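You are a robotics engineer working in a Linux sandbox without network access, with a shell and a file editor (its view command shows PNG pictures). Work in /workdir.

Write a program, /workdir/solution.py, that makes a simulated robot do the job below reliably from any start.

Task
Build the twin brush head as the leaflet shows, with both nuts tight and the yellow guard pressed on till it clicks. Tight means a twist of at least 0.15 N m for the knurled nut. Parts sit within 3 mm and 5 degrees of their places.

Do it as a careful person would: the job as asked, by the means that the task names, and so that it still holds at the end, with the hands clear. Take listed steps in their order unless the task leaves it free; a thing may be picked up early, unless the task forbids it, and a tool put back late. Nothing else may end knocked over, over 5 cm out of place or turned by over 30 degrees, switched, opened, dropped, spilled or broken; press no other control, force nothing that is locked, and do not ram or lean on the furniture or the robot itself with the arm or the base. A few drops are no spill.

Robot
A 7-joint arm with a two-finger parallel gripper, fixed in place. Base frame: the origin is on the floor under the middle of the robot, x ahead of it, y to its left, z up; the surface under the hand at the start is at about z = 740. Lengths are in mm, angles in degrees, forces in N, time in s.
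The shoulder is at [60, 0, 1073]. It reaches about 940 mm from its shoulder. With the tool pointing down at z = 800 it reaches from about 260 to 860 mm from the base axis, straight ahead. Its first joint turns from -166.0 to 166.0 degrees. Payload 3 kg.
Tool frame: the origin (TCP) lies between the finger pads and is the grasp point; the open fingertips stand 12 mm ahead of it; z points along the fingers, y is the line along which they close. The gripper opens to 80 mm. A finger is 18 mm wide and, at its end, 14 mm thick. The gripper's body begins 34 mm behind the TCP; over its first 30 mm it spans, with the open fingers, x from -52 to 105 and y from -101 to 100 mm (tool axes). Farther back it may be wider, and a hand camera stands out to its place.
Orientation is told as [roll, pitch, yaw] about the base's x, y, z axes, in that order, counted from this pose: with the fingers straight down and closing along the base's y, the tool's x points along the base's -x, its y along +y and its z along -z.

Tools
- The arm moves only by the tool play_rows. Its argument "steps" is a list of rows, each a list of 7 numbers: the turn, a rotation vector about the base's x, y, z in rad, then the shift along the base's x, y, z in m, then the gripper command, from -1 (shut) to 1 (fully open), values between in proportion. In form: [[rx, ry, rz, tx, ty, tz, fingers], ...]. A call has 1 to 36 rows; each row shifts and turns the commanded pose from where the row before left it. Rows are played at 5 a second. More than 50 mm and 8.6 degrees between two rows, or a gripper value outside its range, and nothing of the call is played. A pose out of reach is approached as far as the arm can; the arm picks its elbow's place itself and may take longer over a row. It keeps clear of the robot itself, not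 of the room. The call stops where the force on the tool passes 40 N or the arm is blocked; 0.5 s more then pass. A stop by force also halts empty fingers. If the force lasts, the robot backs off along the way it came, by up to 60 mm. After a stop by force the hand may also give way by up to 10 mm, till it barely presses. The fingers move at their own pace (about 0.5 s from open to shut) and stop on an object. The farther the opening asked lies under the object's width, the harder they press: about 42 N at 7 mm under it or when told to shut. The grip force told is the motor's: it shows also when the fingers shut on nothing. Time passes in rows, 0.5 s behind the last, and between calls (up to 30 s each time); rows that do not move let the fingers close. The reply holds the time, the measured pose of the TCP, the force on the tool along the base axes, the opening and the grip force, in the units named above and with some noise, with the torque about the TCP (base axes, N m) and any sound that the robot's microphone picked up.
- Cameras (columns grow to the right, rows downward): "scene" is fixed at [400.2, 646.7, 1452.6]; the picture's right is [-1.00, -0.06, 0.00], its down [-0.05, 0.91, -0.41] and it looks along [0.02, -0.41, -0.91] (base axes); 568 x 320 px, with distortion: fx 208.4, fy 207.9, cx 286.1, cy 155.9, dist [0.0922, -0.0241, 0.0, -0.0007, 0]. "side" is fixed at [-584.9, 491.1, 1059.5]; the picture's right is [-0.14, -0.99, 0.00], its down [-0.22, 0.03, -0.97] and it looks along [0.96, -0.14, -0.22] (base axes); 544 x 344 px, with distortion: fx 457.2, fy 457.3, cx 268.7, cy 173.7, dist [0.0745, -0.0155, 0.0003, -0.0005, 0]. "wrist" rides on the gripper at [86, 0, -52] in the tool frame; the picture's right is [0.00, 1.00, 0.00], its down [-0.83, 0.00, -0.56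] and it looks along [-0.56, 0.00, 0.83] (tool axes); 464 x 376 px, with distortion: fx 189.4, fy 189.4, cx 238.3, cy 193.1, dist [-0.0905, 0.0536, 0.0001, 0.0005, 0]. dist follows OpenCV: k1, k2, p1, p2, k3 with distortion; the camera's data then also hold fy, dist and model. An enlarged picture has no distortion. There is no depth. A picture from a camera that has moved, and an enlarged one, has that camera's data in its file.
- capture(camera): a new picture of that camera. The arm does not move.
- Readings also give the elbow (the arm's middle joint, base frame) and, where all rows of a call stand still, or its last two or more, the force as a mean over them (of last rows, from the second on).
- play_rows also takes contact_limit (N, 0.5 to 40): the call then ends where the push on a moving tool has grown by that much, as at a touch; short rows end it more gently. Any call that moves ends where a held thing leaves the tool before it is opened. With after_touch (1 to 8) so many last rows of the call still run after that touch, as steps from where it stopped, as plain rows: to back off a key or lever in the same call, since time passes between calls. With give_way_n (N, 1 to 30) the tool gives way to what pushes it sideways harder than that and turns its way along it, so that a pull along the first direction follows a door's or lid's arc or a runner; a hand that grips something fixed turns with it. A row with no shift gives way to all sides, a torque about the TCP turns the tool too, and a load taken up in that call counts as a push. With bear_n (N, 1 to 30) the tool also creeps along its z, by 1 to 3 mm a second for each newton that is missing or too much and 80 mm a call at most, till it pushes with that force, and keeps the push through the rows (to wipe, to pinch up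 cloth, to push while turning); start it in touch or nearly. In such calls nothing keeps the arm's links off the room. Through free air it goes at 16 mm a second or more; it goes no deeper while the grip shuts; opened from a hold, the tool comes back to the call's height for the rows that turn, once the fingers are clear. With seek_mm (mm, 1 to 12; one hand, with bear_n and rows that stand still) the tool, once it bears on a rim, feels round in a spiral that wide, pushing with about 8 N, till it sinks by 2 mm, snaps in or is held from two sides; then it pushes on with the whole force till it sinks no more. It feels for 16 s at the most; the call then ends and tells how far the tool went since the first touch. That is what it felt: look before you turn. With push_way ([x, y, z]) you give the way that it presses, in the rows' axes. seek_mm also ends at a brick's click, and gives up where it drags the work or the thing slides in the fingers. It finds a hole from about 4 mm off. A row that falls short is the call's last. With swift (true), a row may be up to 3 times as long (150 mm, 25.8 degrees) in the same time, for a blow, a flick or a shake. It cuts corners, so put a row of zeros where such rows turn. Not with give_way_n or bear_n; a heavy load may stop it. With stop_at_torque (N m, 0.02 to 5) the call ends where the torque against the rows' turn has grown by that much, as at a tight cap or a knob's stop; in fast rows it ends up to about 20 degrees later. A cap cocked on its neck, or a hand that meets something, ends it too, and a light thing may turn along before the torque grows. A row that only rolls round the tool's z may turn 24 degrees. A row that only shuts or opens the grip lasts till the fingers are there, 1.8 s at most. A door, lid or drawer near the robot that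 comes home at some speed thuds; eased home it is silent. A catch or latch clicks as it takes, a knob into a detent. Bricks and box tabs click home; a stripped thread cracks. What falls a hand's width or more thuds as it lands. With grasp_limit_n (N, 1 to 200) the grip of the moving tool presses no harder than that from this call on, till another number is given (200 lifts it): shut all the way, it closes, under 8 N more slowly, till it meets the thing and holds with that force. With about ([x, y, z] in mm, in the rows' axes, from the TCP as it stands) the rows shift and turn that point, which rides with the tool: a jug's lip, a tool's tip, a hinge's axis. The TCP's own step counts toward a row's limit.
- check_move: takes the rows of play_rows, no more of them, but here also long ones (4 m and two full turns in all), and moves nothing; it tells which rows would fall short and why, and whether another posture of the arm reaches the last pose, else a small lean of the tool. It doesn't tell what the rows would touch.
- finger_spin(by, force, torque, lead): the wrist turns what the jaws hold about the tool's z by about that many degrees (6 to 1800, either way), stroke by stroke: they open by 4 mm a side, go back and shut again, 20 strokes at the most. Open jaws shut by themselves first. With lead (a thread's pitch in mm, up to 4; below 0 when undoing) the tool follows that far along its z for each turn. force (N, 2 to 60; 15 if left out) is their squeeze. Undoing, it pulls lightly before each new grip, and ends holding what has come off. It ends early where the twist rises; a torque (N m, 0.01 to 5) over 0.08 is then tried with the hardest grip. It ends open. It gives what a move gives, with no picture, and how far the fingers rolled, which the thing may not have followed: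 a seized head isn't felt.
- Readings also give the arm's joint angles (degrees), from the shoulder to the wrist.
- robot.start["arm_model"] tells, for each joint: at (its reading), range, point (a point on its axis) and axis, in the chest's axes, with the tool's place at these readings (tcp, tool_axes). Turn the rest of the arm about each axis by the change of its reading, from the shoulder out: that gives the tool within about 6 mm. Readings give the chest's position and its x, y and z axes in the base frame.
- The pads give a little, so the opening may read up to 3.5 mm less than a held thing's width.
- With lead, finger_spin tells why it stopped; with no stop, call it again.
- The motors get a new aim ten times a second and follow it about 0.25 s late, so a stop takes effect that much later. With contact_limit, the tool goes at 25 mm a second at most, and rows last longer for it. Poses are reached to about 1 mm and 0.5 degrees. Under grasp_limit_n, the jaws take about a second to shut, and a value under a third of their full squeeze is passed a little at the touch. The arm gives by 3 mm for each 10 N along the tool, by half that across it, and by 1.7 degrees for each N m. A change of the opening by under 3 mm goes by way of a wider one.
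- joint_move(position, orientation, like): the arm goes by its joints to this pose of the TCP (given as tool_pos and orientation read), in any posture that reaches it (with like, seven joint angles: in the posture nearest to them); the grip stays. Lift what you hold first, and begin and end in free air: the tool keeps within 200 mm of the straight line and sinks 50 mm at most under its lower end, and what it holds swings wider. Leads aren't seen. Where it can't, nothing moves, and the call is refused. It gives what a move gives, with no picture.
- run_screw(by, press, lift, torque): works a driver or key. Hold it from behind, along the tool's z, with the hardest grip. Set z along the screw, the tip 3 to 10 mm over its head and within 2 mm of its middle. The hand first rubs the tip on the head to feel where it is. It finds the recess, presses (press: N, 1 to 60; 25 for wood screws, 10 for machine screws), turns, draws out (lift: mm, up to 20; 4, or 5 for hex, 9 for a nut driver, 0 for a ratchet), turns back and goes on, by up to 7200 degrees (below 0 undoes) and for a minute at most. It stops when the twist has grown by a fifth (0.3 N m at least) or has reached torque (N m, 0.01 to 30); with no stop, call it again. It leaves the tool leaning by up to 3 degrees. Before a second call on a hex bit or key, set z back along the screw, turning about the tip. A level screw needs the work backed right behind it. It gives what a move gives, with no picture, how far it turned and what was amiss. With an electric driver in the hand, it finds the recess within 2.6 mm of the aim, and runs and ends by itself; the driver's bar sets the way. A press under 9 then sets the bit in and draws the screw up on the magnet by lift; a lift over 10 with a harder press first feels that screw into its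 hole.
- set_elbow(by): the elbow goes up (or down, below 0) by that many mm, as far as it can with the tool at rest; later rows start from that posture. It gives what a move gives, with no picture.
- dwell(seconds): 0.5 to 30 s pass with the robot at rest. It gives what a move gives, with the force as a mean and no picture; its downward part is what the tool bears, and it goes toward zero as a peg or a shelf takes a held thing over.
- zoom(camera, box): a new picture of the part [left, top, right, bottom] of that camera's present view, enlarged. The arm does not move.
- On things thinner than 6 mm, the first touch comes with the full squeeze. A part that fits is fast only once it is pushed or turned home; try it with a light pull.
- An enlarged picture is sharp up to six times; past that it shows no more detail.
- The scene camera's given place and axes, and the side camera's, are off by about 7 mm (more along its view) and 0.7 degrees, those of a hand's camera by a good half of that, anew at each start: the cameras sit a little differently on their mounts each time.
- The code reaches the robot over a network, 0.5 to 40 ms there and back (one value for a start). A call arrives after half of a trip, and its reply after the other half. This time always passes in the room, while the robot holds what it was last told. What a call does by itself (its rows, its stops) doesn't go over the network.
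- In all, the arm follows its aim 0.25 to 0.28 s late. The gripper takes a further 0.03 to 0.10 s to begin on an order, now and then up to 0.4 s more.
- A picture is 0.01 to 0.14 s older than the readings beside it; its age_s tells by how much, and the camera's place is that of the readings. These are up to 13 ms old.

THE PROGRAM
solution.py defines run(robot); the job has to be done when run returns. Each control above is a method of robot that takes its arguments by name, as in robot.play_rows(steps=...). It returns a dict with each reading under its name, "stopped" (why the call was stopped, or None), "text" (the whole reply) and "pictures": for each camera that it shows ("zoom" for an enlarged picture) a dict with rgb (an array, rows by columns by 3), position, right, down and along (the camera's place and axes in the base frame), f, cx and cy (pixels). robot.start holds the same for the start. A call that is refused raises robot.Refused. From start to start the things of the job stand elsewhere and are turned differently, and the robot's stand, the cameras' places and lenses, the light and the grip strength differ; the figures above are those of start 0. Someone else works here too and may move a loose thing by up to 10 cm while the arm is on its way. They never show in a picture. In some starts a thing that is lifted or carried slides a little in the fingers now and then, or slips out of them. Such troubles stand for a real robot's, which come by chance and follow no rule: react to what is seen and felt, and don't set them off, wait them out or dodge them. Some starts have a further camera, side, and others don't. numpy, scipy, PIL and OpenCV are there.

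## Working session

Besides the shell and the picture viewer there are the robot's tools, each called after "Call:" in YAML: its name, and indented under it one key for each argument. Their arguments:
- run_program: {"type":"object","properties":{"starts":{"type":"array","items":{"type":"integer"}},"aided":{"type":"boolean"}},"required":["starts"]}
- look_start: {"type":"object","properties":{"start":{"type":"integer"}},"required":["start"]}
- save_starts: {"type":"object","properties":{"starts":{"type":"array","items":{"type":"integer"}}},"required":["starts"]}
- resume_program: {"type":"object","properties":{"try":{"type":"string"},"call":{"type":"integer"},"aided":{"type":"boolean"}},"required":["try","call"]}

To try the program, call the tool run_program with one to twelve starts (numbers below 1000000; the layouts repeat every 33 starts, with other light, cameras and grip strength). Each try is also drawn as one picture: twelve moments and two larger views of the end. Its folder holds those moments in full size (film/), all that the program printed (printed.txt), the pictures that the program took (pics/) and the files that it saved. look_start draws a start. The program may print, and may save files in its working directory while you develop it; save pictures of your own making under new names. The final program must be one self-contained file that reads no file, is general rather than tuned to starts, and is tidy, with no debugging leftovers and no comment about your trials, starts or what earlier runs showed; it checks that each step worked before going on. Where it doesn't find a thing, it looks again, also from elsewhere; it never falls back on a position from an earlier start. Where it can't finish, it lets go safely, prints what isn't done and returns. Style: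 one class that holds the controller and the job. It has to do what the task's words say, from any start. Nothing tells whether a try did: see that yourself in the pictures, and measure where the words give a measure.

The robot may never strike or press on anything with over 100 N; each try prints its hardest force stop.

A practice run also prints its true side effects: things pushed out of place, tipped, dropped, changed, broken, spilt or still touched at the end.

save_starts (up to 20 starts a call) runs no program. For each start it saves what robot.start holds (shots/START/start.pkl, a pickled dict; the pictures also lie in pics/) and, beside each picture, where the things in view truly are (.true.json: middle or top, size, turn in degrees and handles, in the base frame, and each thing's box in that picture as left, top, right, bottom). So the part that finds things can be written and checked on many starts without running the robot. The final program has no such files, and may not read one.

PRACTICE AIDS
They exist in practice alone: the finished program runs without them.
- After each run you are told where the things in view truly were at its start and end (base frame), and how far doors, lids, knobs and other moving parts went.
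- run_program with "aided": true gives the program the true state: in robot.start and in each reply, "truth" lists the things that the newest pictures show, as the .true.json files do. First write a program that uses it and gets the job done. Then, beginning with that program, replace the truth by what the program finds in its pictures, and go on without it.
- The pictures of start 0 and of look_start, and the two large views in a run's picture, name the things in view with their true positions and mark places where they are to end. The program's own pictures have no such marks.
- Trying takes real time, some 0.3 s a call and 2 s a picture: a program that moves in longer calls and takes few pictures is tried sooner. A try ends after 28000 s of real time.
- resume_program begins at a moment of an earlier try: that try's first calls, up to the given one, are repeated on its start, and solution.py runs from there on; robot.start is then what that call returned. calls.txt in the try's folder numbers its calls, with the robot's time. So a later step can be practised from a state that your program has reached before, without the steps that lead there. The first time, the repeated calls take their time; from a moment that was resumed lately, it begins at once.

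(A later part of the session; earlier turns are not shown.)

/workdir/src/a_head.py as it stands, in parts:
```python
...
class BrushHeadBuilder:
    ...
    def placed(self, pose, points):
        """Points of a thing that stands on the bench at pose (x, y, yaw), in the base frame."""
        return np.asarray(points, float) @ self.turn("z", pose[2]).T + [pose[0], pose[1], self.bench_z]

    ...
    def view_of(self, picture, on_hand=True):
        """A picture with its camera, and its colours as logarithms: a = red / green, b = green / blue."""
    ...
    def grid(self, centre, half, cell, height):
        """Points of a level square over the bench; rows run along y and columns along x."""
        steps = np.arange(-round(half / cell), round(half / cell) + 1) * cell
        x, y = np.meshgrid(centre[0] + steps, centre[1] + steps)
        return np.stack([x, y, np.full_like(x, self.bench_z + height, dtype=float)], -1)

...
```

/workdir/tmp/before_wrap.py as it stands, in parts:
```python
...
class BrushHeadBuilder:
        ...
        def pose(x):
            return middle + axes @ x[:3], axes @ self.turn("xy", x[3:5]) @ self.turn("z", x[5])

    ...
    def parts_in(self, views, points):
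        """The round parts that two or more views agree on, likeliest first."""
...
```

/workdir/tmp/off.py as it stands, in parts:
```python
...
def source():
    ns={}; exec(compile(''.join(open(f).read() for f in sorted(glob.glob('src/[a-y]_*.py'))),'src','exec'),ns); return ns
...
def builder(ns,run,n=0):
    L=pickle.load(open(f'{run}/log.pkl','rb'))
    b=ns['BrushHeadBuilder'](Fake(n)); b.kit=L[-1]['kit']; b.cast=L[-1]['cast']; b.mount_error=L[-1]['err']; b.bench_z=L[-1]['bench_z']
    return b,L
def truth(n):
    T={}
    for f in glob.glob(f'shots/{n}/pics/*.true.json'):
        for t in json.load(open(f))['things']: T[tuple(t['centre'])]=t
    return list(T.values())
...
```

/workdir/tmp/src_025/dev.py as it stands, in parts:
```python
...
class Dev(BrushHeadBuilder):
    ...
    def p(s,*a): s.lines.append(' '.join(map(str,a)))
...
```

```bash
cd /workdir && cat src/i_rescue.py src/j_fit.py
```

```text
    # ------------------------------------------------------------------ standing a part on a free spot

    def standing_pitch(self, kind, up, middle):
        """The pitch of the hand that best stands up a part with that axis and middle (tool frame), and the tilt left."""
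        options = []
        for end in (1,) if kind in ("nut", "guard") else (1, -1):
            height = np.clip(self.middle_of(kind)[2] - end * up @ middle, 15, 40)
            lowest, highest = -21 - (height - 6) / 2, 40 + (height - 6) * 0.85
            wanted = np.degrees(np.arctan2(end * up[0], -end * up[2])) if abs(up[1]) < 0.9 else 0.0
            pitch = np.clip(wanted, max(lowest, -30), min(highest, 65))
            options.append((np.degrees(np.arccos(np.clip(end * up @ self.attitude(0, pitch)[2], -1, 1))), pitch))
        tilt, pitch = min(options)
        return pitch, tilt

    def free_spots(self, kind):
        """Places within easy reach where a part can be set down and taken up again, the best first."""
        spots = self.room[:, :2]
        solids = self.solids()
        clear = np.minimum(self.room[:, 2], cKDTree(solids[:, :2]).query(spots)[0]) - self.extent(kind)
        points = np.vstack([solids, self.litter])
        high = cKDTree(points[points[:, 2] > self.bench_z + 45, :2]).query(spots)[0]
        score = (3 * np.minimum(clear, 20) + np.minimum(clear, 60) + np.minimum(high, 170) / 2
                 - 3 * np.maximum(np.abs(np.linalg.norm(spots - SHOULDER[:2], axis=1) - 570) - 170, 0)
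                 - np.linalg.norm(spots - self.pos[:2], axis=1) / 50)
        return [np.array([*spots[k], self.bench_z]) for k in np.argsort(-score)[:600:4] if clear[k] > 8]

    def plan_set_down(self):
        """The spot, and the tool's place, yaw and pitch, for setting the held part down; None if there is no room."""
        held = self.held
        turned = held.axes @ self.turn("z", held.spin)
        foot = held.offset - PARTS[held.kind].height * turned[:, 2]
        middle, body = foot + turned @ self.middle_of(held.kind), foot + self.body(held.kind) @ turned.T
        pitch, tilt = self.standing_pitch(held.kind, turned[:, 2], middle)
        tilted = self.attitude(0, pitch)
        height = max(-(body @ tilted[2]).min(), self.hand_below(tilted, held.width + 8) + 1.5)
        best_turn = (180 if tilt > 60 else -110) - self.yaw_of(tilted @ turned)
        obstacles, plans = np.vstack([self.solids(), self.litter]), []
        for rank, spot in enumerate(self.free_spots(held.kind)):
            near = self.around(obstacles, spot)
            for turn in range(-90, 181, 30):
                yaw = self.bearing(spot) + turn
                axes = self.attitude(yaw, pitch)
                point = spot + [*-(axes @ middle)[:2], height]
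                arm = self.arm_for(point, axes)
                if (arm is None or self.arm_for(point + [0, 0, CARRY_Z], axes) is None
                        or np.min(arm[:, 2] - ARM[:, 2]) < self.bench_z + 20):
                    continue
                gap = self.clearance(near, point, axes, held.width + 8, arm)
                facing = abs(self.nearest_yaw(turn - best_turn, 0)) / 45 if held.kind == "guard" else 0
                if gap > 4:
                    plans.append((rank / 30 + self.ramp(gap, 20, 4) + facing + abs(pitch * turn) / 4000, spot, point, yaw))
            if len(plans) > 25:
                break
        return (*min(plans, key=lambda plan: plan[0])[1:], pitch) if plans else None

    def set_down(self):
        """Sets the held part on a free spot, as upright as the hand can. Gives the spot, or None if the part is lost."""
        for _ in range(3):
            plan = self.plan_set_down()
            if plan is None:
                raise RuntimeError("there is no free spot on the bench")
            spot, point, yaw, pitch = plan
            axes = self.attitude(yaw, pitch)
            if (self.carry(point, yaw) and self.follow([(self.pos, axes)], rest=2)
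                    and self.follow([(point + [0, 0, 8], axes)], step=5, contact_limit=6)):
                self.follow([(point - [0, 0, 1], axes)], step=1.5, rest=1, contact_limit=4)
                self.let_go()
                return spot
            if not self.gripping():
                self.let_go()
                return None
            self.room = self.room[np.linalg.norm(self.room[:, :2] - spot[:2], axis=1) > 60]
            self.rise()
        raise RuntimeError("the part in the hand could not be set down")

    def grips(self, stray):
        """Ways to hold a part that lies anyhow: the point between the pads, the closing line, the width and a cost."""
        size, up = PARTS[stray.kind], stray.axes[:, 2]
        if stray.kind == "guard":
            spots = ([((x, PLATE_Y, PLATE_Z - 6), 1, abs(x) / 100) for x in (0, -25, 25, -42, 42)]
                     + [((x, y, z), 0, 1 - z / 200) for x in (-PLATE_HALF, PLATE_HALF) for y in (WING_Y + 5, WING_Y + 11)
                        for z in (50, 75, PLATE_Z - 7, PLATE_Z - 2, PLATE_Z + 2)]
                     + [((0, FLANGE_HALF[1] - 3, FLANGE_Z / 2), 2, 2.5)])
            return [(stray.middle + stray.axes @ (spot - self.middle_of("guard")), side * stray.axes[:, axis],
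                     FLANGE_Z if axis == 2 else size.width, cost + max(spot[2] - PLATE_Z + 6, 0) / 8)
                    for spot, axis, cost in spots for side in (1, -1)]
        level = self.unit(np.cross(up, [0.01, 0, 1]))
        lines = Rotation.from_rotvec(np.radians(np.arange(0, 360, 12))[:, None] * up).apply(level)
        rim = size.width / 2 - 11 if "wheel" in stray.kind else 0
        return ([(stray.middle + share * (size.height / 2 - 4) * up, line, size.width, 0.0)
                 for line in lines for share in (-1, 0, 1)]
                + [(stray.middle + rim * np.array([0, 0, 1]), side * up, size.height, 1.0) for side in (1, -1)])

    def plan_rescue(self, stray):
        """The tool's pose and the width for taking up a part that lies anyhow; None if the hand has no room."""
        body = stray.middle + (self.body(stray.kind) - self.middle_of(stray.kind)) @ stray.axes.T
        solids = self.around(np.vstack([self.solids(), body[:len(body) * (stray.kind == "guard")]]), stray.middle, 450)
        litter = self.around(self.litter, stray.middle)
        litter = litter[cKDTree(body[:, :2]).query(litter[:, :2])[0] > 12]
        options = []
        for centre, line, width, cost in self.grips(stray):
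            if abs(line[2]) > 0.5:
                continue
            down = self.unit(line * line[2] - [0, 0, 1])
            for pitch in range(-30, 55, 6):
                axes = np.stack([np.cross(line, down), line, down], 1) @ self.turn("y", pitch)
                for back in (2, 7):
                    point = centre - back * axes[:, 2]
                    if point[2] - self.hand_below(axes, width + 10) > self.bench_z + 1:
                        _, tilt = self.standing_pitch(stray.kind, stray.axes[:, 2] @ axes, (stray.middle - point) @ axes)
                        tried = sum(np.linalg.norm(point - old[0]) < 10 and np.linalg.norm(axes - old[1]) < 0.3
                                    for old in self.tried)
                        options.append((cost + np.interp(tilt, (0, 45, 95, 180), (0, 1.1, 1.3, 3.4)) + abs(pitch) / 60 + tried
                                        + 2 * abs(line[2]) + back / 30 + np.linalg.norm(centre - stray.middle) / 100,
                                        point, axes, width))
        best = (np.inf, None)
        for cost, point, axes, width in sorted(options, key=lambda option: option[0]):
            if cost > best[0]:
                break
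            arm = self.arm_for(point, axes)
            if arm is not None and self.arm_for(self.way_out(point, axes), axes) is not None:
                gap = self.clearance(solids, point, axes, width + 10, arm)
                if gap > 1:
                    cost += 1.5 * self.ramp(gap, 8, 0) + self.ramp(self.clearance(litter, point, axes, width + 10, arm), 6, 0)
                    best = min(best, (cost, (point, axes, width)), key=lambda plan: plan[0])
        return best[1]

    def way_out(self, point, axes):
        """The point at the carrying height from which the fingers aim at a point."""
        return point + axes[:, 2] * (self.bench_z + CARRY_Z + 25 - point[2]) / axes[2, 2]

    def rescue(self, stray, point, axes, width):
        """Takes up a part as planned and sets it on a free spot. Gives that spot, or None."""
        top = self.way_out(point, axes)
        self.tried.append((point, axes))
        self.grip = (width + 10) / 40 - 1
        yaw = np.degrees(np.arctan2(-axes[0, 1], axes[1, 1]))
        self.travel(top, self.nearest_yaw(yaw, self.bearing(top) + 50))
        self.follow([(top, axes)], rest=2)
        if self.follow([(point - 15 * axes[:, 2], axes)], step=5, rest=2, contact_limit=10):
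            self.follow([(point, axes)], step=2, rest=2, contact_limit=6)
        if np.linalg.norm(self.pos - point) < 6:
            self.set_opening(0)
            face = stray.middle + stray.axes @ ([0, 0, PARTS[stray.kind].height] - self.middle_of(stray.kind))
            self.held = SimpleNamespace(kind=stray.kind, width=width, depth=105 if stray.kind == "guard" else 55, spin=0.0,
                                        offset=(face - self.pos) @ self.axes, axes=self.axes.T @ stray.axes)
            if not self.gripping():
                self.set_opening(width + 10)
        if not self.follow([(top, axes)], step=20):
            self.follow([(top, axes)], step=10)
        if self.held and self.gripping():
            return self.set_down()
        self.held = None
        return None

    def set_right(self, stray):
        """Enters a part in the stock, first moving it and what blocks it, unless it stands ready. False if that fails."""
        for _ in range(5):
            if stray is None:
                break
            foot = stray.middle - stray.axes @ self.middle_of(stray.kind)
            if stray.kind == "nut" and cdist([self.in_kit(foot)], np.c_[SPINDLES, [STACK_Z] * 2]).min() < 6:
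                raise RuntimeError("a nut is stuck on its stud")
            ready = (stray.axes[2, 2] > 0.97 and abs(foot[2] - self.bench_z) < 3.5 and self.within_easy_reach(foot)
                     and all(np.linalg.norm(foot[:2] - xy) > 12 for xy in self.awkward))
            plan = None if ready else self.plan_rescue(stray)
            if ready or plan:
                self.litter = self.litter[np.linalg.norm((self.litter - stray.middle)[:, :2], axis=1)
                                          > self.extent(stray.kind) + 14]
            if ready:
                self.stock.append(SimpleNamespace(kind=stray.kind, pose=np.array([*foot[:2], self.yaw_of(stray.axes)])))
                return True
            if plan:
                spot = self.rescue(stray, *plan)
                stray = None if spot is None else self.examine(spot)
                self.upset = stray is None
            elif not self.move_neighbour(stray.middle):
                break
        return False

    def move_neighbour(self, point):
        """Moves the part of the stock that is likeliest to be in the hand's way at a point."""
        def distance(part):
            return np.linalg.norm(part.pose[:2] - point[:2]) - self.extent(part.kind) - 50 * (part.kind == "guard")

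        part = min(self.stock, key=distance, default=None)
        if part is None or distance(part) > 60:
            return False
        self.room = self.room[np.linalg.norm(self.room[:, :2] - point[:2], axis=1) > 260]
        return self.relocate(part)

    def relocate(self, part):
        """Moves a standing part to a free spot."""
        self.stock = [other for other in self.stock if other is not part]
        self.awkward.append(part.pose[:2].copy())
        return self.set_right(SimpleNamespace(kind=part.kind, middle=self.placed(part.pose, self.middle_of(part.kind)),
                                              axes=self.turn("z", part.pose[2])))

    def take_stock(self):
        """Surveys the bench and searches it, until every part that is still needed stands ready."""
        for _ in range(5):
            for spot in self.survey()[:8]:
                while self.missing() and not self.upset and self.set_right(self.examine(spot)):
                    if not self.covered(spot, [], 0):
                        break
            for part in self.stock:
                if not self.upset and any(part is other for other in self.stock) and not self.within_easy_reach(part.pose):
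                    self.relocate(part)
            if not self.upset:
                break
        self.misses = self.misses + 1 if self.missing() else 0

    # ------------------------------------------------------------------ fitting

    def places(self):
        """The job in the leaflet's order.

        Each place has the part's yaw in the kit and these heights: the tip of the spindle or pin, the rim that the
        bore must pass, the part's foot when it is seated, and the lowest TCP at which the hand clears the rest.
        """
        def place(name, kind, xy, spin, tip, rim, seat, floor):
            return SimpleNamespace(name=name, kind=kind, xy=np.array(xy), spin=spin, tip=tip, rim=rim, seat=seat, floor=floor)

        sides = ("left", "right")
        return ([place(f"the {kind} of layer {level + 1} on the {side}", kind, xy, 180,
                       STUD_Z, HEX_Z, WASHER_Z + level * WHEEL.height, 109)
                 for level, pair in enumerate(LAYERS) for kind, xy, side in zip(pair, SPINDLES, sides)]
                + [place(f"the {side} nut", "nut", xy, 180, STUD_Z, STUD_Z, STACK_Z, 145)
                   for xy, side in zip(SPINDLES, sides)]
                + [place(f"the {side} roller", "roller", xy, 90, ROLLER_PIN_Z, ROLLER_PIN_Z, DECK_Z, 103)
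                   for xy, side in zip(ROLLER_PINS, sides)]
                + [place("the guard", "guard", GUARD_PINS.mean(0), 0, GUARD_PIN_Z, GUARD_PIN_Z, DECK_Z, 128)])

    def fitting_yaw(self, place):
        return self.kit[2] + place.spin - self.held.spin

    def handy(self, place):
        """Whether the part is held so that it can be fitted."""
        aside = (self.held.axes @ self.turn("z", self.held.spin)).T @ -self.held.offset
        wanted = GUARD_GRIP_X if place.kind == "guard" else 0
        return (self.tilt_in_hand() < 7 and abs(aside[0] - wanted) < 6
                and self.yaw_allowed(self.fitting_yaw(place), self.kit))

    def over_place(self, place, height, nudge=(0, 0, 0)):
        """The tool's pose that holds the part's foot at a height over its place, nudged along tool x, y and in yaw."""
        yaw = self.fitting_yaw(place) + nudge[2]
        point, axes = self.aim(self.placed(self.kit, [*place.xy, height]) + self.attitude(yaw) @ [*nudge[:2], 0], yaw)
        point[2] = max(point[2], self.bench_z + place.floor)
        return point, axes

    def thread_on(self, place):
        """Lowers the held part past the rim of its spindle or pins, feeling for it if need be."""
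        hexagon, limit = PARTS[place.kind].hexagon, 8 if place.kind == "nut" else 16
        depth = {"nut": place.rim - 5, "guard": place.seat - 2}.get(place.kind, place.seat + 1)
        for x, y, turn in ((0, 0, 0), (0, 0, 0), (1.5, 0, 0), (-1.5, 0, 0), (0, 1.3, 6), (0, -1.3, -6),
                           (3, 0, 0), (-3, 0, 0), (0, 0, 15), (0, 0, -15), (0, 0, 30)):
            nudge = (x, y, turn * hexagon)
            self.follow([self.over_place(place, place.tip + 7, nudge)], step=30, rest=3)
            if not (self.check_hold() and self.handy(place)):
                return False
            self.follow([self.over_place(place, place.tip + 4, nudge)], rest=1)
            if self.follow([self.over_place(place, place.rim + 2, nudge)], step=3, rest=1, contact_limit=limit):
                self.follow([self.over_place(place, place.rim - 5, nudge)], step=1.3, contact_limit=limit)
            if not self.gripping():
                return False
            if self.foot_height() < place.rim - 2.4:
                if place.kind != "nut":
                    self.follow([self.over_place(place, depth)], step=1.5 if place.kind == "guard" else 5,
                                contact_limit=limit)
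                return True
            self.shift([0, 0, place.tip + 7 - self.foot_height()], step=10)
        return False

    def seated(self, place, yaw):
        """Whether the camera, from over the place, sees the part's face where it belongs."""
        middle = self.placed(self.kit, [*place.xy, place.seat + PARTS[place.kind].height])
        point = np.array([*middle[:2], self.safe_height()])
        yaw = self.nearest_yaw(yaw, self.bearing(point) + 50)
        if np.linalg.norm(self.pos - point) > 15 or abs(yaw - self.yaw) > 5:
            self.travel(point, yaw, rest=3)
        face = self.measure(place.kind, middle, self.turn("z", self.kit[2]), 3, share=0.38)
        if not face or np.linalg.norm(face.middle - middle) > 2.2:
            return False
        if "wheel" in place.kind:
            bristles = np.stack([middle + self.ring(radius, -1) for radius in (15, 19, 23)])
            return np.nan_to_num(self.sample(face.view, self.paint(face.view, place.kind), bristles)).mean() > 0.65
        return np.mean(np.split(face.seen, 2)[0] if place.kind == "collar" else face.seen) > 0.5

    def regrip(self, place, height):
        """Opens the jaws and sets the hand upright on the axis of a stud, with some turn in reserve."""
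        self.set_opening(PARTS["nut"].width + 12)
        yaw = max(self.yaw, min(self.yaw + 60, self.bearing(self.pos) - 40))
        self.follow([(self.placed(self.kit, [*place.xy, height]), self.attitude(yaw))], step=2, rest=2)

    def resists(self):
        """Whether the nut between the jaws stands a twist that counts as tight."""
        self.set_opening(0)
        rows = [[0, 0, -np.radians(6), 0, 0, 0, self.grip]] * 4
        tight = not self.play(rows, stop_at_torque=TIGHT) and "torque" in self.reading["stopped"]
        self.play(rows[:2])     # the hand springs back at a stop, and the last twist has to be a tightening one
        self.set_opening(PARTS["nut"].width + 12)
        return tight

    def tighten(self, place):
        """Runs the nut that the hand holds on its stud down until it is tight."""
        if np.linalg.norm(self.held.offset[:2]) > 1.2 or self.tilt_in_hand() > 1.5:
            self.regrip(place, self.foot_height() + PARTS["nut"].hold)
        for _ in range(7):
            self.reading = self.robot.finger_spin(by=850, force=15, torque=NUT_TORQUE, lead=THREAD_PITCH)
            self.regrip(place, place.floor + 1)
            if self.resists():
                return True
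        return False

    def press_home(self):
        """Presses the guard down until it is heard to click."""
        for force in (15, 22, 30):
            self.play([[0, 0, 0, 0, 0, 0, self.grip]] * 6, bear_n=force)
            if "snap" in self.sounds or "click" in self.sounds:
                return True
        return False

    def put_on(self, place):
        """One try at taking a part and fitting it."""
        if not self.take(place.kind):
            return False
        self.sounds, yaw = "", self.fitting_yaw(place)
        over = self.over_place(place, CARRY_Z)[0]
        if self.handy(place) and self.carry(over, yaw) and self.thread_on(place):
            fast = self.tighten(place) if place.kind == "nut" else self.press_home() if place.kind == "guard" else True
        elif self.gripping():
            self.rise()
            spot = self.set_down()
            if spot is not None:
                self.set_right(self.examine(spot))
            return False
        else:
            fast = place.kind not in ("nut", "guard")
        self.let_go()
        return fast and (self.seated(place, yaw) or self.seated(place, yaw + 60))

    def fit(self, place):
        for _ in range(6):
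            if self.put_on(place):
                self.fitted.append(place)
                return
            if self.missing():
                self.take_stock()
        raise RuntimeError(f"{place.name} could not be fitted")

    def withdraw(self):
        """Leaves the hand empty and well above the work."""
        if self.held and self.gripping():
            self.rise()
            self.set_down()
        self.held = None
        self.rise(100)

    def build(self):
        try:
            try:
                self.find_housing()
                self.calibrate()
                self.take_stock()
                for place in self.places():
                    self.fit(place)
            finally:
                self.withdraw()
        except (RuntimeError, ValueError, IndexError, self.robot.Refused) as error:
            left = ", ".join(place.name for place in self.places()[len(self.fitted):])
            print(f"Stopped: {error}. Not done: {left or 'lifting the hand clear'}.")
```

```bash
cd /workdir && cat src/dev.py; cat mk.sh mkfinal.sh; cat tmp/off.py tmp/ex.py tmp/s36.py tmp/pins.py tmp/sub.py tmp/drops.py tmp/full.py
```

```text
import pickle, time, os
def fmt(x):
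    if isinstance(x,np.ndarray): return str(np.round(x,1).tolist())
    if isinstance(x,float): return f'{x:.2f}'
    return str(x)
class Timed:
    def __init__(s,r): s._r=r; s.T={}
    def __getattr__(s,k):
        f=getattr(s._r,k)
        if k in('start','Refused'): return f
        def g(*a,**kw):
            t=time.time(); r=f(*a,**kw); e=s.T.setdefault(k,[0,0]); e[0]+=1; e[1]+=time.time()-t; return r
        return g
class Dev(BrushHeadBuilder):
    def __init__(s, robot):
        s.log=[]; s.tag=''; s.last_pic=None; s.lines=[]; s.events=[]; s.t0=time.time(); s.done=0
        super().__init__(Timed(robot))
    def p(s,*a): s.lines.append(' '.join(map(str,a)))
    def ev(s,t): s.events.append(f'{t}@{s.reading["time"]:.0f}'); s.p('##',t)
    def view_of(s, picture, on_hand=True):
        s.last_pic=picture
        return super().view_of(picture,on_hand)
    def enlarged(s,*a,**k):
        v=super().enlarged(*a,**k)
        s.log.append(dict(pic=s.last_pic,tag=s.tag,reading={k:v for k,v in s.reading.items() if k not in('pictures','text','arm_model')},kit=s.kit,err=s.mount_error.copy(),cast=s.cast,bench_z=s.bench_z))
        return v
    def show(s,tag=''):
        l=s.reading
        s.p(tag,'t',l['time'],'kit',fmt(s.in_kit(s.pos)) if s.kit is not None else fmt(s.pos),'o',l['orientation'],'F',l['force'],'gap',l['finger_gap'],l['grip_force'],('STOP '+l['stopped'][:75].replace('stopped in row','r').replace('the force on the tool','F')[:60]) if l['stopped'] else '')
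    def save(s):
        pickle.dump(s.log,open('log.pkl','wb'))
        s.p('real',round(time.time()-s.t0),{k:(v[0],round(v[1])) for k,v in s.robot.T.items()})
        open('dev.txt','w').write('\n'.join(s.lines)+'\n'); print('done',s.done,'real',round(time.time()-s.t0),' '.join(s.events)[:700])
    def play(s,rows,**o):
        r=super().play(rows,**o)
        if not r: s.show('   stop')
        if not r and 'as much as' not in s.reading['stopped'] and 'torque' not in s.reading['stopped']: s.ev('STOP:'+s.reading['stopped'].split(':')[-1][:30])
        if 'heard' in s.reading: s.ev('heard:'+str(s.reading['heard']))
        return r
    def survey(s):
        tag=s.tag; s.tag='survey'; n=len(s.log); r=super().survey(); s.tag=tag
        if n>12: s.ev('survey')
        s.p(f'survey#{n}',' '.join(f'{p.kind[:2]}{getattr(p,"score",9):.2f}' for p in s.stock),'missing',s.missing(),'spots',[fmt(s.in_kit(x)[:2]) for x in r[:8]],len(r))
        s.log[-1]['state']=s.state()
        return r
    def state(s):
        import copy
        return copy.deepcopy({k:getattr(s,k) for k in('stock','fitted','clutter','litter','room','awkward','tried','leaflet','misses','held')})
    def examine(s,spot):
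        tag=s.tag; s.tag='examine'; n=len(s.log); st=s.state(); s.fits=[]; t=time.process_time(); r=super().examine(spot); s.tag=tag
        if len(s.log)>n: s.log[n].update(spot=spot,state=st,views=len(s.log)-n)
        s.p(f'examine#{n}',fmt(s.in_kit(spot)[:2]),'r',round(s.radius(spot)),s.fits,'cpu',round(time.process_time()-t,1),'->',None if r is None else (r.kind,fmt(s.in_kit(r.middle)),'up',np.round(r.axes[:,2]@s.turn('z',s.kit[2]),2).tolist()))
        s.ev('ex:'+('-' if r is None else r.kind[:3]))
        return r
    def fit_stray(s,views,kind,voxels,taken):
        r=super().fit_stray(views,kind,voxels,taken); s.fits.append(f'{kind[:3]}{r.score:.2f}'); return r
    def plan_rescue(s,stray):
        r=super().plan_rescue(stray)
        s.p('  plan_rescue',stray.kind,None if r is None else (fmt(s.in_kit(r[0])),'dir',np.round(r[1][:,2]@s.turn('z',s.kit[2]),2).tolist(),'line',np.round(r[1][:,1]@s.turn('z',s.kit[2]),2).tolist(),r[2]))
        if r is None: s.ev('noplan')
        return r
    def rescue(s,stray,*plan):
        s.ev('rescue:'+stray.kind[:3]); r=super().rescue(stray,*plan); s.show('  rescued' if r is not None else '  RESCUE FAILED'); return r
    def plan_set_down(s):
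        r=super().plan_set_down()
        s.p('  plan_set_down',None if r is None else (fmt(s.in_kit(r[0])[:2]),'r',round(s.radius(r[0])),'z',fmt(r[1][2]-s.bench_z),'turn',round(r[2]-s.bearing(r[0])),'pitch',round(r[3])),'gap',s.reading['finger_gap'])
        return r
    def fit_housing(s,views):
        q=super().fit_housing(views); s.p('cal',fmt(s.kit),fmt(s.bench_z),fmt(s.mount_error),fmt(q)); return q
    def fit_face(s,view,kind,middle,axes,reach,slack):
        m,A,q=super().fit_face(view,kind,middle,axes,reach,slack)
        s.log[-1].update(fit=(kind,middle,axes,reach,slack),got=(m,A,q),held=s.held is not None)
        d=(m-middle)@axes; rot=Rotation.from_matrix(axes.T@A).as_euler('xyz',degrees=True)
        s.p(f'  fit#{len(s.log)-1}',kind,'hand' if s.held else 'seat' if reach==3 else 'bench',f'q{q[:48].mean():.2f}/{q[48:].mean():.2f}','d',fmt(d),'rot',fmt(rot),'gap',s.reading['finger_gap'])
        if s.held and (np.linalg.norm(d)>2.5 or np.hypot(*rot[:2])>2.5 or q.mean()<.5): s.ev(f'slid:{kind[:3]}')
        return m,A,q
    def inspect(s,part):
        r=super().inspect(part)
        if r is None: s.p('inspect miss',f'#{len(s.log)-1}',part.kind,fmt(part.pose)); s.ev('gone:'+part.kind[:3])
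        return r
    def grasp(s,part,yaw,along):
        s.p('grasp',part.kind,fmt(part.pose),'r',round(s.radius(part.pose)),'turn',round(yaw-s.bearing(part.pose)),'along',along,'t',s.reading['time'])
        r=super().grasp(part,yaw,along)
        if not r: s.show('  GRASP FAILED'); s.ev('nograsp:'+part.kind[:3])
        return r
    def set_down(s):
        s.ev('setdown:'+s.held.kind[:3]); return super().set_down()
    def let_go(s):
        s.show('  release'); s.p('   foot',fmt(s.foot_height()),'elbow J3',s.reading['joint angles'][2]); super().let_go()
    def fit(s,place):
        s.p('==',place.name); super().fit(place); s.done+=1
    def tighten(s,place):
        s.show('  tighten'); r=super().tighten(place); s.p('  ',r,s.reading.get('fingers rolled'),s.reading['joint angles'],s.reading['stopped']); return r
    def regrip(s,*a):
        s.p('   spin',s.reading.get('fingers rolled'),s.reading['stopped'],'z',fmt(s.pos[2]-s.bench_z),'J',s.reading['joint angles']); super().regrip(*a)
    def resists(s):
        r=super().resists(); s.p('   resists',r); return r
    def square_up(s,rest):
        j=s.reading['joint angles'][2]; super().square_up(rest); s.p('  squared',j,s.reading['joint angles'][2])
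    def seated(s,*a):
        r=super().seated(*a)
        if not r: s.ev('unseated')
        return r
cd /workdir; cat src/[a-y]_*.py src/dev.py $1 > solution.py; python3 -m py_compile solution.py
cd /workdir; { cat src/[a-y]_*.py; printf '\n\ndef run(robot):\n    BrushHeadBuilder(robot).build()\n'; } > solution.py; python3 -m py_compile solution.py
import sys,pickle,re,glob,json
sys.path.insert(0,'tmp')
from geo import tile
import numpy as np, cv2
def load(path='solution.py'):
    ns={}; exec(compile(open(path).read(),path,'exec'),ns); return ns
def source():
    ns={}; exec(compile(''.join(open(f).read() for f in sorted(glob.glob('src/[a-y]_*.py'))),'src','exec'),ns); return ns
class Fake:
    def __init__(s,n): s.start=pickle.load(open(f'shots/{n}/start.pkl','rb'))
def builder(ns,run,n=0):
    L=pickle.load(open(f'{run}/log.pkl','rb'))
    b=ns['BrushHeadBuilder'](Fake(n)); b.kit=L[-1]['kit']; b.cast=L[-1]['cast']; b.mount_error=L[-1]['err']; b.bench_z=L[-1]['bench_z']
    return b,L
def truth(n):
    T={}
    for f in glob.glob(f'shots/{n}/pics/*.true.json'):
        for t in json.load(open(f))['things']: T[tuple(t['centre'])]=t
    return list(T.values())
def u8(x): return np.clip(np.nan_to_num(x),0,255).astype(np.uint8)
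import sys,time; sys.path.insert(0,'tmp')
from off import *
ns=source(); NS=ns['SimpleNamespace']; np.set_printoptions(suppress=True,precision=2,linewidth=200)
def case(run,i,cache={}):
    if run not in cache: cache.clear(); cache[run]=builder(ns,run)
    b,L=cache[run]; l=L[i]
    for k,v in l['state'].items(): setattr(b,k,v)
    V=[b.view_of(x['pic']) for x in L[i:i+l['views']]]
    return b,V,l['spot']
def crop(b,v,c,half=28,size=240,P=None):
    u=b.project(v,c); s=half*v.focal[0]/np.linalg.norm(v.place-c); k=size/2/s
    M=np.array([[k,0,size/2-k*u[0]],[0,k,size/2-k*u[1]]]); im=u8((cv2.warpAffine(v.rgb,M,(size,size),flags=cv2.INTER_CUBIC).clip(0)/255)**.8*255).copy()
    if P is not None:
        for p in b.project(v,P): cv2.circle(im,tuple(np.rint(M@[*p,1]).astype(int)),1,(255,0,255),-1)
    return im
import sys; sys.path.insert(0,'tmp')
from off import *
np.set_printoptions(suppress=True,precision=2,linewidth=200)
ns=source(); run='runs/030_start36'
b,L=builder(ns,run)
T=[(633,658,761),(553,599,780)]
rows=[]
for i in (8,65):
    V=[b.view_of(x['pic']) for x in L[i:i+15]]
    P=b.grid(b.placed(b.kit,[40,-75,0]),620,2,0)
    F=b.parts_in(V,P)
    print(i,[(p.kind,p.pose[:2].round(),round(float(p.score),2)) for p in F if p.kind in('nut','roller')])
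    for t in T:
        G=b.grid(t,40,2,0)
        for kind in('nut','roller'):
            print('  ',t,kind,np.round([b.likeness(v,kind,G)[16:25,16:25].max() for v in V],2))
        if i==8:
            row=[]
            for k,v in enumerate(V):
                u=b.project(v,np.array(t,float))
                if 0<u[0]<v.rgb.shape[1] and 0<u[1]<v.rgb.shape[0]:
                    M=np.array([[3,0,120-3*u[0]],[0,3,120-3*u[1]]]); im=u8(cv2.warpAffine(v.rgb,M,(240,240),flags=cv2.INTER_CUBIC)).copy()
                    cv2.putText(im,str(k),(5,20),0,.7,(255,0,255),2); row.append(im)
            rows.append(np.hstack((row+[0*row[0]]*7)[:7]))
cv2.imwrite('tmp/v2.png',np.vstack(rows)[...,::-1])
import sys; sys.path.insert(0,'tmp')
from off import *
from scipy.optimize import least_squares
np.set_printoptions(suppress=True,precision=2,linewidth=200)
ns=source(); globals().update({k:v for k,v in ns.items() if k.isupper()})
for run in ['runs/030_start21','runs/030_start36','runs/030_start43','runs/030_start49']:
    b,L=builder(ns,run); V=[b.view_of(x['pic']) for x in L[1:8]]
    out=[]
    for xy,z in [(ROLLER_PINS[0],76),(ROLLER_PINS[1],76),(GUARD_PINS[0],56),(GUARD_PINS[1],56)]:
        x=np.array([*xy,z,2.9]); N=b.ring(1)@b.turn('z',b.kit[2]).T
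        P=lambda x:b.placed(b.kit,b.ring(x[3],x[2],x[:2]))
        for reach in(1.5,1,.7,.7):
            F=[b.edges(v,v.light,P(x),N,np.cross([0,0,1],N),reach) for v in V]
            f=lambda x:np.concatenate([g(P(x))[s>.08] for g,s in F])
            x=least_squares(f,x,loss='cauchy',f_scale=.25).x
        out.append(f'{x} n{len(f(x))} sd{np.median(np.abs(f(x))):.2f}')
    print(run[-7:],' '.join(out))
b,L=builder(ns,'runs/030_start43')
I=[]
for i in (104,112):
    for x in L[i:i+4]:
        v=b.view_of(x['pic']); im=u8(v.rgb).copy(); im=cv2.resize(im,None,fx=2,fy=2,interpolation=cv2.INTER_CUBIC)
        for xy,z in [(ROLLER_PINS[0],76),(ROLLER_PINS[1],76),(GUARD_PINS[0],56),(GUARD_PINS[1],56),(SPINDLES[1],STUD_Z)]:
            for p in b.project(v,b.placed(b.kit,b.ring(3.5,z,xy,10))): cv2.circle(im,tuple(int(t) for t in np.rint(2*p+.5)),1,(255,0,255),-1)
        u=(2*b.project(v,b.placed(b.kit,[0,0,80]))).astype(int)
        I.append(cv2.warpAffine(im,np.float32([[1,0,210-u[0]],[0,1,210-u[1]]]),(420,420)))
cv2.imwrite('tmp/v2.png',np.vstack([np.hstack(I[:4]),np.hstack(I[4:])])[...,::-1])
def sub(f,a,b,c=1):
    f='src/'+f; s=open(f).read(); assert s.count(a)==c,(f,a,s.count(a)); open(f,'w').write(s.replace(a,b))
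import random
SEED=3; COUNT=2
class Drop(Dev):
    inject=None; stage=None
    def __init__(s,robot):
        super().__init__(robot)
        s.rnd=random.Random(int(np.abs(np.array(robot.start['pictures']['scene']['position'])*[1,7,13]).sum()*10)+SEED)
        s.plan=set(s.rnd.sample(range(12),COUNT-1)+[s.rnd.choice([12,13,14,15,16,16])])
    def fit(s,place):
        if len(s.fitted) in s.plan:
            r=s.rnd.random()
            s.inject=('carry',-s.rnd.choice([1,2,3,4])) if r<.35 else ('rise',s.rnd.uniform(.2,.9)) if r<.7 else ('carry',s.rnd.uniform(0,.6))
        super().fit(place)
    def play(s,rows,**o):
        if s.inject is not None and s.held is not None and s.inject[0]==s.stage:
            k=s.inject[1]; k=max(0,len(rows)+k) if k<0 else min(len(rows)-1,int(k*len(rows)))
            w=(PARTS[s.held.kind].width+14)/40-1
            rows=[list(r) for r in rows]
            for r in rows[k:]: r[6]=w
            s.ev(f'DROP:{s.held.kind[:3]}'); s.p(s.inject); s.grip=w; s.inject=None
        return super().play(rows,**o)
    def rise(s,extra=0,rest=0):
        s.stage='rise'; super().rise(extra,rest); s.stage=None
    def carry(s,*a):
        s.stage='carry'; r=super().carry(*a); s.stage=None; return r
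def run(robot):
    b=Drop(robot)
    try: b.build()
    finally: b.save()
def run(robot):
    b=Dev(robot)
    try: b.build()
    finally: b.save()
```

```bash
cd /workdir && python3 tmp/s36.py; grep -n "examine#\|survey#\|==\|rescue\|RESC\|stop\|tighten\|resists\|spin" runs/030_start43/dev.txt | cut -c1-230 | sed -n 1,200p | tail -n 110
```

```text
8 [('nut', array([437., 358.]), 0.97), ('roller', array([427., 598.]), 0.97), ('nut', array([553., 614.]), 0.95), ('nut', array([633., 656.]), 0.78)]
   (633, 658, 761) nut [0.   0.   0.   0.   0.   0.8  0.64 0.   0.   0.   0.   0.   0.71 0.63 0.73]
   (633, 658, 761) roller [0.   0.   0.   0.   0.   0.06 0.   0.   0.   0.   0.   0.   0.   0.   0.  ]
   (553, 599, 780) nut [0.   0.   0.   0.   0.   0.   0.02 0.89 0.   0.   0.   0.   0.48 0.32 0.02]
   (553, 599, 780) roller [0.   0.   0.   0.   0.   0.   0.94 0.88 0.   0.   0.   0.   0.92 0.93 0.92]
65 [('roller', array([427., 598.]), 0.97), ('roller', array([553., 598.]), 0.97), ('nut', array([439., 358.]), 0.97), ('nut', array([633., 656.]), 0.8)]
   (633, 658, 761) nut [0.   0.   0.   0.86 0.   0.78 0.59 0.   0.   0.   0.   0.   0.63 0.67 0.67]
   (633, 658, 761) roller [0.   0.   0.   0.   0.   0.02 0.   0.   0.   0.   0.   0.   0.   0.   0.  ]
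   (553, 599, 780) nut [0.   0.   0.   0.02 0.   0.03 0.15 0.64 0.   0.   0.   0.   0.02 0.91 0.02]
   (553, 599, 780) roller [0.   0.   0.   0.96 0.   0.94 0.92 0.9  0.   0.   0.   0.   0.94 0.93 0.95]
2:survey#8 gu0.98 st1.00 st0.99 br0.98 br0.94 re0.93 re0.93 ro0.99 nu1.00 nu0.99 co1.00 co0.98 co0.98 co0.98 co0.97 co0.96 missing ['roller'] spots ['[0.0, 0.0]'] 1
3:examine#23 [0.0, 0.0] r 483 ['rol0.37'] cpu 1.5 -> None
5:  plan_rescue collar ('[-172.2, -188.5, 16.7]', 'dir', [-0.0, -0.31, -0.95], 'line', [-1.0, 0.0, 0.0], 24.0)
6:## rescue:col
11:  rescued t 135.1 kit [423.1, -183.3, 172.9] o [0.0, 18.1, -66.4] F [-0.2, -0.7, 0.6] gap 32.0 0.1 
12:examine#27 [419.8, -183.6] r 660 ['rol0.00', 'col1.21'] cpu 2.5 -> ('collar', '[419.1, -183.0, 7.0]', 'up', [0.01, -0.01, 1.0])
14:== the steel wheel of layer 1 on the left
21:== the collar of layer 1 on the right
28:== the collar of layer 2 on the left
35:== the steel wheel of layer 2 on the right
43:== the brass wheel of layer 3 on the left
51:== the collar of layer 3 on the right
59:== the collar of layer 4 on the left
66:== the brass wheel of layer 4 on the right
73:== the red wheel of layer 5 on the left
80:== the collar of layer 5 on the right
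88:== the collar of layer 6 on the left
95:== the red wheel of layer 6 on the right
103:== the left nut
107:   stop t 537.9 kit [-24.7, -0.5, 154.8] o [-0.2, 0.3, 90.3] F [0.1, 0.5, -0.5] gap 23.1 26.2 STOP r 5: F changed by as much as was asked; th
108:  tighten t 537.9 kit [-24.7, -0.5, 154.8] o [-0.2, 0.3, 90.3] F [0.1, 0.5, -0.5] gap 23.1 26.2 STOP r 5: F changed by as much as was asked; th
109:   spin 850.0 None z 150.98 J [-17.0, 5.2, -2.7, 142.6, -1.3, 32.1, 22.0]
110:   resists False
111:   spin 850.0 None z 143.28 J [-11.4, 6.2, -8.2, 143.3, 0.2, 29.6, 7.0]
112:   resists False
113:   spin 423.0 it turns too hard, or the strokes slip, at about 0.28 N m z 144.68 J [-14.7, 6.0, -5.1, 143.0, 1.8, 30.6, -49.4]
114:   stop t 714.8 kit [-25.1, 0.4, 145.8] o [0.0, 0.2, 27.0] F [0.4, 0.0, -0.2] gap 23.5 26.1 STOP r 2: the torque grew by the amount asked; the commanded pose
115:   resists True
120:== the right nut
124:   stop t 747.3 kit [26.6, 0.7, 173.8] o [-0.4, 1.0, 90.1] F [0.1, -0.5, 1.0] gap 0.0 17.6 STOP r 4: the held thing left the tool; the commanded pose is now
129:survey#89 gu0.95 ro0.98 missing ['roller', 'nut'] spots ['[0.0, 0.0]'] 1
130:examine#104 [0.0, 0.0] r 483 ['rol0.54', 'nut0.77'] cpu 6.4 -> ('nut', '[24.5, -0.3, 145.1]', 'up', [-0.0, 0.01, 1.0])
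132:  plan_rescue nut ('[24.5, -0.3, 147.1]', 'dir', [-0.0, -0.0, -1.0], 'line', [-0.77, -0.64, 0.0], 24.0)
133:## rescue:nut
134:   stop t 832.1 kit [28.6, -4.2, 159.5] o [-0.5, 0.7, 39.5] F [-0.8, -19.7, 1.1] gap 23.9 25.9 STOP r 2: F passed its limit at 42 N (the readi
138:   stop t 847.0 kit [-221.1, -40.0, 22.2] o [-0.2, -0.4, 4.9] F [-0.7, -0.4, -0.6] gap 21.7 26.4 STOP r 3: F changed by as much as was asked; th
141:  rescued t 850.0 kit [-222.8, -40.3, 173.3] o [-0.2, -0.7, 4.9] F [-0.1, -0.8, -0.3] gap 31.6 0.0 
142:examine#108 [-219.9, -38.6] r 408 ['rol0.66', 'nut0.96'] cpu 6.0 -> ('nut', '[-220.0, -52.1, 10.4]', 'up', [-0.0, 0.01, 1.0])
144:examine#112 [0.0, 0.0] r 483 ['rol0.46'] cpu 1.7 -> None
149:  tighten t 913.5 kit [24.5, -2.2, 154.9] o [0.0, 0.8, 90.1] F [-0.1, -0.7, -0.7] gap 23.4 26.3 
150:   spin 253.0 the arm has no room for the strokes z 157.38 J [57.2, 94.2, -95.2, 131.7, 89.8, 95.1, 118.7]
151:   resists False
152:   spin 0.0 the grip shut on nothing z 143.88 J [56.5, 58.6, -83.4, 133.0, 69.6, 64.7, -80.6]
153:   resists False
154:   spin 0.0 the jaws are shut, and hold nothing z 145.18 J [57.0, 61.9, -84.5, 132.6, 71.8, 67.4, -45.2]
155:   stop t 1000.4 kit [30.7, 1.6, 147.1] o [-0.1, -0.9, -45.3] F [1.0, -0.2, -1.2] gap 0.1 20.5 STOP r 4: the torque grew by the amount asked; the commanded pose
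156:   resists True
166:survey#121 gu0.93 ro0.97 missing ['roller', 'nut'] spots ['[40.2, -76.8]', '[-44.1, 185.4]', '[0.0, 0.0]'] 3
167:examine#136 [40.2, -76.8] r 432 ['rol0.00', 'nut0.00'] cpu 0.8 -> None
170:examine#140 [-44.1, 185.4] r 647 ['rol0.57', 'nut0.82'] cpu 6.0 -> ('nut', '[-39.4, 182.8, 12.6]', 'up', [0.86, 0.51, 0.03])
172:  plan_rescue nut ('[-37.8, 179.7, 18.6]', 'dir', [-0.24, 0.44, -0.87], 'line', [0.86, 0.51, 0.03], 21.0)
173:## rescue:nut
174:   stop t 1138.5 kit [-36.5, 177.4, 25.2] o [2.2, 30.0, -148.1] F [-0.7, 0.8, 2.8] gap 31.0 0.1 STOP r 7: F changed by as much as was asked; th
175:  RESCUE FAILED t 1141.1 kit [7.3, 94.8, 184.9] o [1.3, 30.1, -148.6] F [-0.5, 0.6, 0.1] gap 31.1 0.0 
178:survey#144 gu0.89 ro0.97 missing ['roller', 'nut'] spots ['[-44.1, 185.4]', '[40.1, -76.9]', '[0.0, 0.0]'] 3
180:examine#159 [-44.1, 185.4] r 647 ['rol0.57', 'nut0.82'] cpu 5.7 -> ('nut', '[-39.4, 182.7, 12.0]', 'up', [0.86, 0.51, 0.01])
182:  plan_rescue nut ('[-37.7, 179.7, 18.1]', 'dir', [-0.25, 0.43, -0.87], 'line', [0.86, 0.51, 0.01], 21.0)
183:## rescue:nut
185:   stop t 1249.2 kit [-35.2, 176.9, 24.3] o [0.9, 30.0, -148.6] F [-0.2, -0.1, 1.6] gap 31.0 0.1 STOP r 8: F changed by as much as was asked; th
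186:  RESCUE FAILED t 1251.7 kit [8.3, 96.1, 185.1] o [0.8, 30.0, -148.6] F [0.1, 0.6, -0.4] gap 31.0 0.0 
189:survey#163 gu0.89 ro0.96 missing ['roller', 'nut'] spots ['[41.7, -76.9]', '[-42.1, 185.5]', '[0.0, 0.0]'] 3
190:examine#178 [41.7, -76.9] r 433 ['rol0.00', 'nut0.00'] cpu 0.8 -> None
192:examine#182 [-42.1, 185.5] r 647 ['rol0.57', 'nut0.82'] cpu 6.0 -> ('nut', '[-39.8, 183.2, 11.9]', 'up', [0.86, 0.51, -0.01])
194:  plan_rescue nut ('[-37.9, 180.2, 17.9]', 'dir', [-0.26, 0.42, -0.87], 'line', [0.86, 0.51, -0.01], 21.0)
195:## rescue:nut
197:   stop t 1375.7 kit [-36.2, 177.4, 24.5] o [-0.8, 30.1, -149.5] F [-1.3, 0.7, 0.3] gap 31.3 0.1 STOP r 5: F changed by as much as was asked; th
198:  RESCUE FAILED t 1378.2 kit [12.5, 98.1, 186.1] o [-1.1, 30.5, -149.7] F [0.4, 1.0, 0.0] gap 30.9 0.0 
201:survey#186 gu0.90 ro0.97 missing ['roller', 'nut'] spots ['[-44.1, 185.4]', '[41.7, -76.9]', '[0.0, 0.0]'] 3
202:examine#201 [-44.1, 185.4] r 647 ['rol0.57', 'nut0.82'] cpu 5.6 -> ('nut', '[-39.5, 183.2, 11.8]', 'up', [0.85, 0.52, 0.01])
204:  plan_rescue nut ('[-37.8, 180.2, 17.9]', 'dir', [-0.25, 0.43, -0.87], 'line', [0.85, 0.52, 0.01], 21.0)
205:## rescue:nut
206:   stop t 1480.4 kit [-34.5, 178.4, 23.3] o [1.3, 30.2, -148.2] F [-0.4, -0.4, 1.2] gap 31.2 0.0 STOP r 8: F changed by as much as was asked; th
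207:  RESCUE FAILED t 1482.9 kit [9.9, 96.3, 183.5] o [0.1, 30.0, -148.3] F [1.4, 0.4, -0.7] gap 31.1 0.0 
210:survey#205 gu0.93 ro0.98 missing ['roller', 'nut'] spots ['[-44.1, 185.4]', '[41.7, -76.9]', '[0.0, 0.0]'] 3
211:examine#220 [-44.1, 185.4] r 647 ['rol0.58', 'nut0.83'] cpu 5.5 -> ('nut', '[-39.5, 183.1, 12.2]', 'up', [0.87, 0.49, 0.02])
213:  plan_rescue nut ('[-39.0, 181.7, 19.1]', 'dir', [-0.08, 0.19, -0.98], 'line', [-0.87, -0.49, -0.02], 21.0)
214:## rescue:nut
215:   stop t 1576.5 kit [-38.3, 181.0, 24.4] o [-1.3, -12.3, 29.9] F [-1.9, 0.0, 0.5] gap 30.9 0.0 STOP r 6: F changed by as much as was asked; th
218:   stop t 1596.5 kit [-219.3, 57.7, 24.9] o [0.0, 0.0, -85.9] F [0.3, -0.3, 0.6] gap 20.7 25.8 STOP r 9: F changed by as much as was asked; th
221:  rescued t 1599.3 kit [-219.7, 58.7, 174.9] o [0.0, 0.0, -85.9] F [-0.3, 0.0, 0.6] gap 28.7 0.1 
222:examine#224 [-219.8, 57.4] r 504 ['rol0.62', 'nut0.88'] cpu 5.5 -> ('nut', '[-229.1, 57.8, 12.2]', 'up', [0.08, -1.0, -0.01])
224:  plan_rescue nut ('[-229.1, 57.6, 14.2]', 'dir', [-0.01, 0.1, -0.99], 'line', [-1.0, -0.08, 0.0], 24.0)
225:## rescue:nut
230:  rescued t 1654.5 kit [-267.2, -2.8, 176.6] o [-0.1, 47.9, 10.8] F [0.6, 0.4, 0.0] gap 31.9 0.1 
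231:examine#228 [-267.9, -6.5] r 447 ['rol0.66', 'nut0.97'] cpu 5.4 -> ('nut', '[-268.8, 3.0, 10.7]', 'up', [-0.02, 0.04, 1.0])
234:examine#232 [41.7, -76.9] r 433 ['rol0.00'] cpu 0.5 -> None
236:examine#236 [0.0, 0.0] r 483 ['rol0.43'] cpu 1.5 -> None
241:  tighten t 1741.5 kit [24.1, -0.7, 154.7] o [0.4, 0.6, 90.3] F [0.0, -0.5, -0.4] gap 23.4 26.0 
242:   spin 344.0 the grip shut on nothing z 156.88 J [-0.1, 8.1, -24.6, 138.4, 3.2, 34.3, 46.9]
243:   resists False
244:   spin 223.0 it turns too hard, or the strokes slip, at about 0.13 N m z 145.68 J [-11.7, 8.0, -13.9, 140.3, 4.0, 31.6, -28.1]
245:   stop t 1828.8 kit [31.2, -0.2, 146.1] o [-0.4, -0.5, -24.0] F [-1.0, -0.1, -0.2] gap 7.4 25.5 STOP r 4: the torque grew by the amount asked; the commanded pose
246:   resists True
255:survey#245 gu0.93 ro0.96 missing ['roller', 'nut'] spots ['[52.0, -73.0]', '[0.0, 0.0]'] 2
256:examine#260 [52.0, -73.0] r 442 ['rol0.00', 'nut0.00'] cpu 0.7 -> None
258:examine#264 [0.0, 0.0] r 483 ['rol0.36', 'nut0.43'] cpu 5.3 -> None
261:survey#268 gu0.98 ro0.98 missing ['roller', 'nut'] spots ['[60.0, -73.0]', '[0.0, 0.0]', '[138.1, -33.2]'] 3
263:examine#283 [60.0, -73.0] r 446 ['rol0.00', 'nut0.00'] cpu 0.7 -> None
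265:examine#287 [0.0, 0.0] r 483 ['rol0.36', 'nut0.43'] cpu 6.0 -> None
268:examine#291 [138.1, -33.2] r 524 ['rol0.43', 'nut0.55'] cpu 5.6 -> None
273:survey#295 gu0.95 ro0.97 missing ['roller', 'nut'] spots ['[48.0, -73.0]', '[0.0, 0.0]'] 2
274:examine#310 [48.0, -73.0] r 440 ['rol0.00', 'nut0.00'] cpu 0.7 -> None
276:examine#314 [0.0, 0.0] r 483 ['rol0.35', 'nut0.42'] cpu 6.0 -> None
279:survey#318 gu0.99 ro0.98 missing ['roller', 'nut'] spots ['[56.0, -73.0]', '[0.0, 0.0]', '[138.1, -37.2]'] 3
281:examine#333 [56.0, -73.0] r 444 ['rol0.00', 'nut0.00'] cpu 0.8 -> None
283:examine#337 [0.0, 0.0] r 483 ['rol0.41', 'nut0.44'] cpu 6.2 -> None
285:examine#341 [138.1, -37.2] r 521 ['rol0.43', 'nut0.51'] cpu 6.2 -> None
287:real 2480 {'play_rows': (700, 1335), 'zoom': (345, 405), 'joint_move': (17, 19), 'finger_spin': (8, 429)}
```

```bash
cd /workdir && sed -n 1,14p runs/030_start43/dev.txt | cut -c1-260; ls runs/030_start43 shots | head -60; cat > tmp/s43.py <<'EOF'
import sys; sys.path.insert(0,'tmp')
from off import *
np.set_printoptions(suppress=True,precision=2,linewidth=200)
ns=source(); run='runs/030_start43'
b,L=builder(ns,run)
for t in truth(10): print(t['name'] if 'name' in t else t, t['centre'])
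for i in (8,89):
    V=[b.view_of(x['pic']) for x in L[i:i+15]]
    P=b.grid(b.placed(b.kit,[40,-75,0]),620,2,0)
    F=b.parts_in(V,P)
    print(i,[(p.kind,p.pose[:2].round(),round(float(p.score),2)) for p in F if p.kind in('nut','roller')])
EOF
python3 tmp/s43.py
```

```text
cal [505.8, -184.9, 270.1] 740.62 [-0.1, 0.5, 0.2, -0.1, -0.2, 0.0] 0.68
survey#8 gu0.98 st1.00 st0.99 br0.98 br0.94 re0.93 re0.93 ro0.99 nu1.00 nu0.99 co1.00 co0.98 co0.98 co0.98 co0.97 co0.96 missing ['roller'] spots ['[0.0, 0.0]'] 1
examine#23 [0.0, 0.0] r 483 ['rol0.37'] cpu 1.5 -> None
## ex:-
  plan_rescue collar ('[-172.2, -188.5, 16.7]', 'dir', [-0.0, -0.31, -0.95], 'line', [-1.0, 0.0, 0.0], 24.0)
## rescue:col
## setdown:col
  plan_set_down ('[419.8, -183.6]', 'r', 660, 'z', '16.91', 'turn', 0, 'pitch', 18) gap 23.1
  release t 132.1 kit [422.7, -182.6, 16.8] o [0.0, 18.1, -66.4] F [-0.3, 1.3, 2.6] gap 23.1 26.6 
   foot -0.10 elbow J3 -20.8
  rescued t 135.1 kit [423.1, -183.3, 172.9] o [0.0, 18.1, -66.4] F [-0.2, -0.7, 0.6] gap 32.0 0.1 
examine#27 [419.8, -183.6] r 660 ['rol0.00', 'col1.21'] cpu 2.5 -> ('collar', '[419.1, -183.0, 7.0]', 'up', [0.01, -0.01, 1.0])
## ex:col
== the steel wheel of layer 1 on the left
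runs/030_start43:
calls.txt
dev.txt
film
film.png
log.pkl
pics
printed.txt
solution.py

shots:
0
1
10
11
12
13
14
15
16
17
18
19
2
3
4
5
6
7
8
9
steel wire wheel [637.0, 109.0, 747.0]
spacer collar [326.0, -516.0, 747.0]
steel wire wheel [524.0, 101.0, 747.0]
spacer collar [402.0, -273.0, 747.0]
brass wire wheel [354.0, 66.0, 747.0]
spacer collar [457.0, -73.0, 747.0]
brass wire wheel [452.0, 201.0, 747.0]
spacer collar [314.0, -13.0, 747.0]
red nylon wheel [467.0, 5.0, 747.0]
spacer collar [648.0, -438.0, 747.0]
red nylon wheel [610.0, -23.0, 747.0]
spacer collar [620.0, -174.0, 747.0]
guide roller [601.0, -251.0, 760.0]
guide roller [585.0, -561.0, 760.0]
knurled nut [326.0, -453.0, 750.0]
knurled nut [480.0, -505.0, 750.0]
8 [('nut', array([ 327., -453.]), 1.0), ('roller', array([ 601., -251.]), 0.99), ('nut', array([ 481., -505.]), 0.99), ('nut', array([ 595., -569.]), 0.93)]
89 [('roller', array([ 601., -251.]), 0.98), ('roller', array([ 585., -561.]), 0.94)]
```

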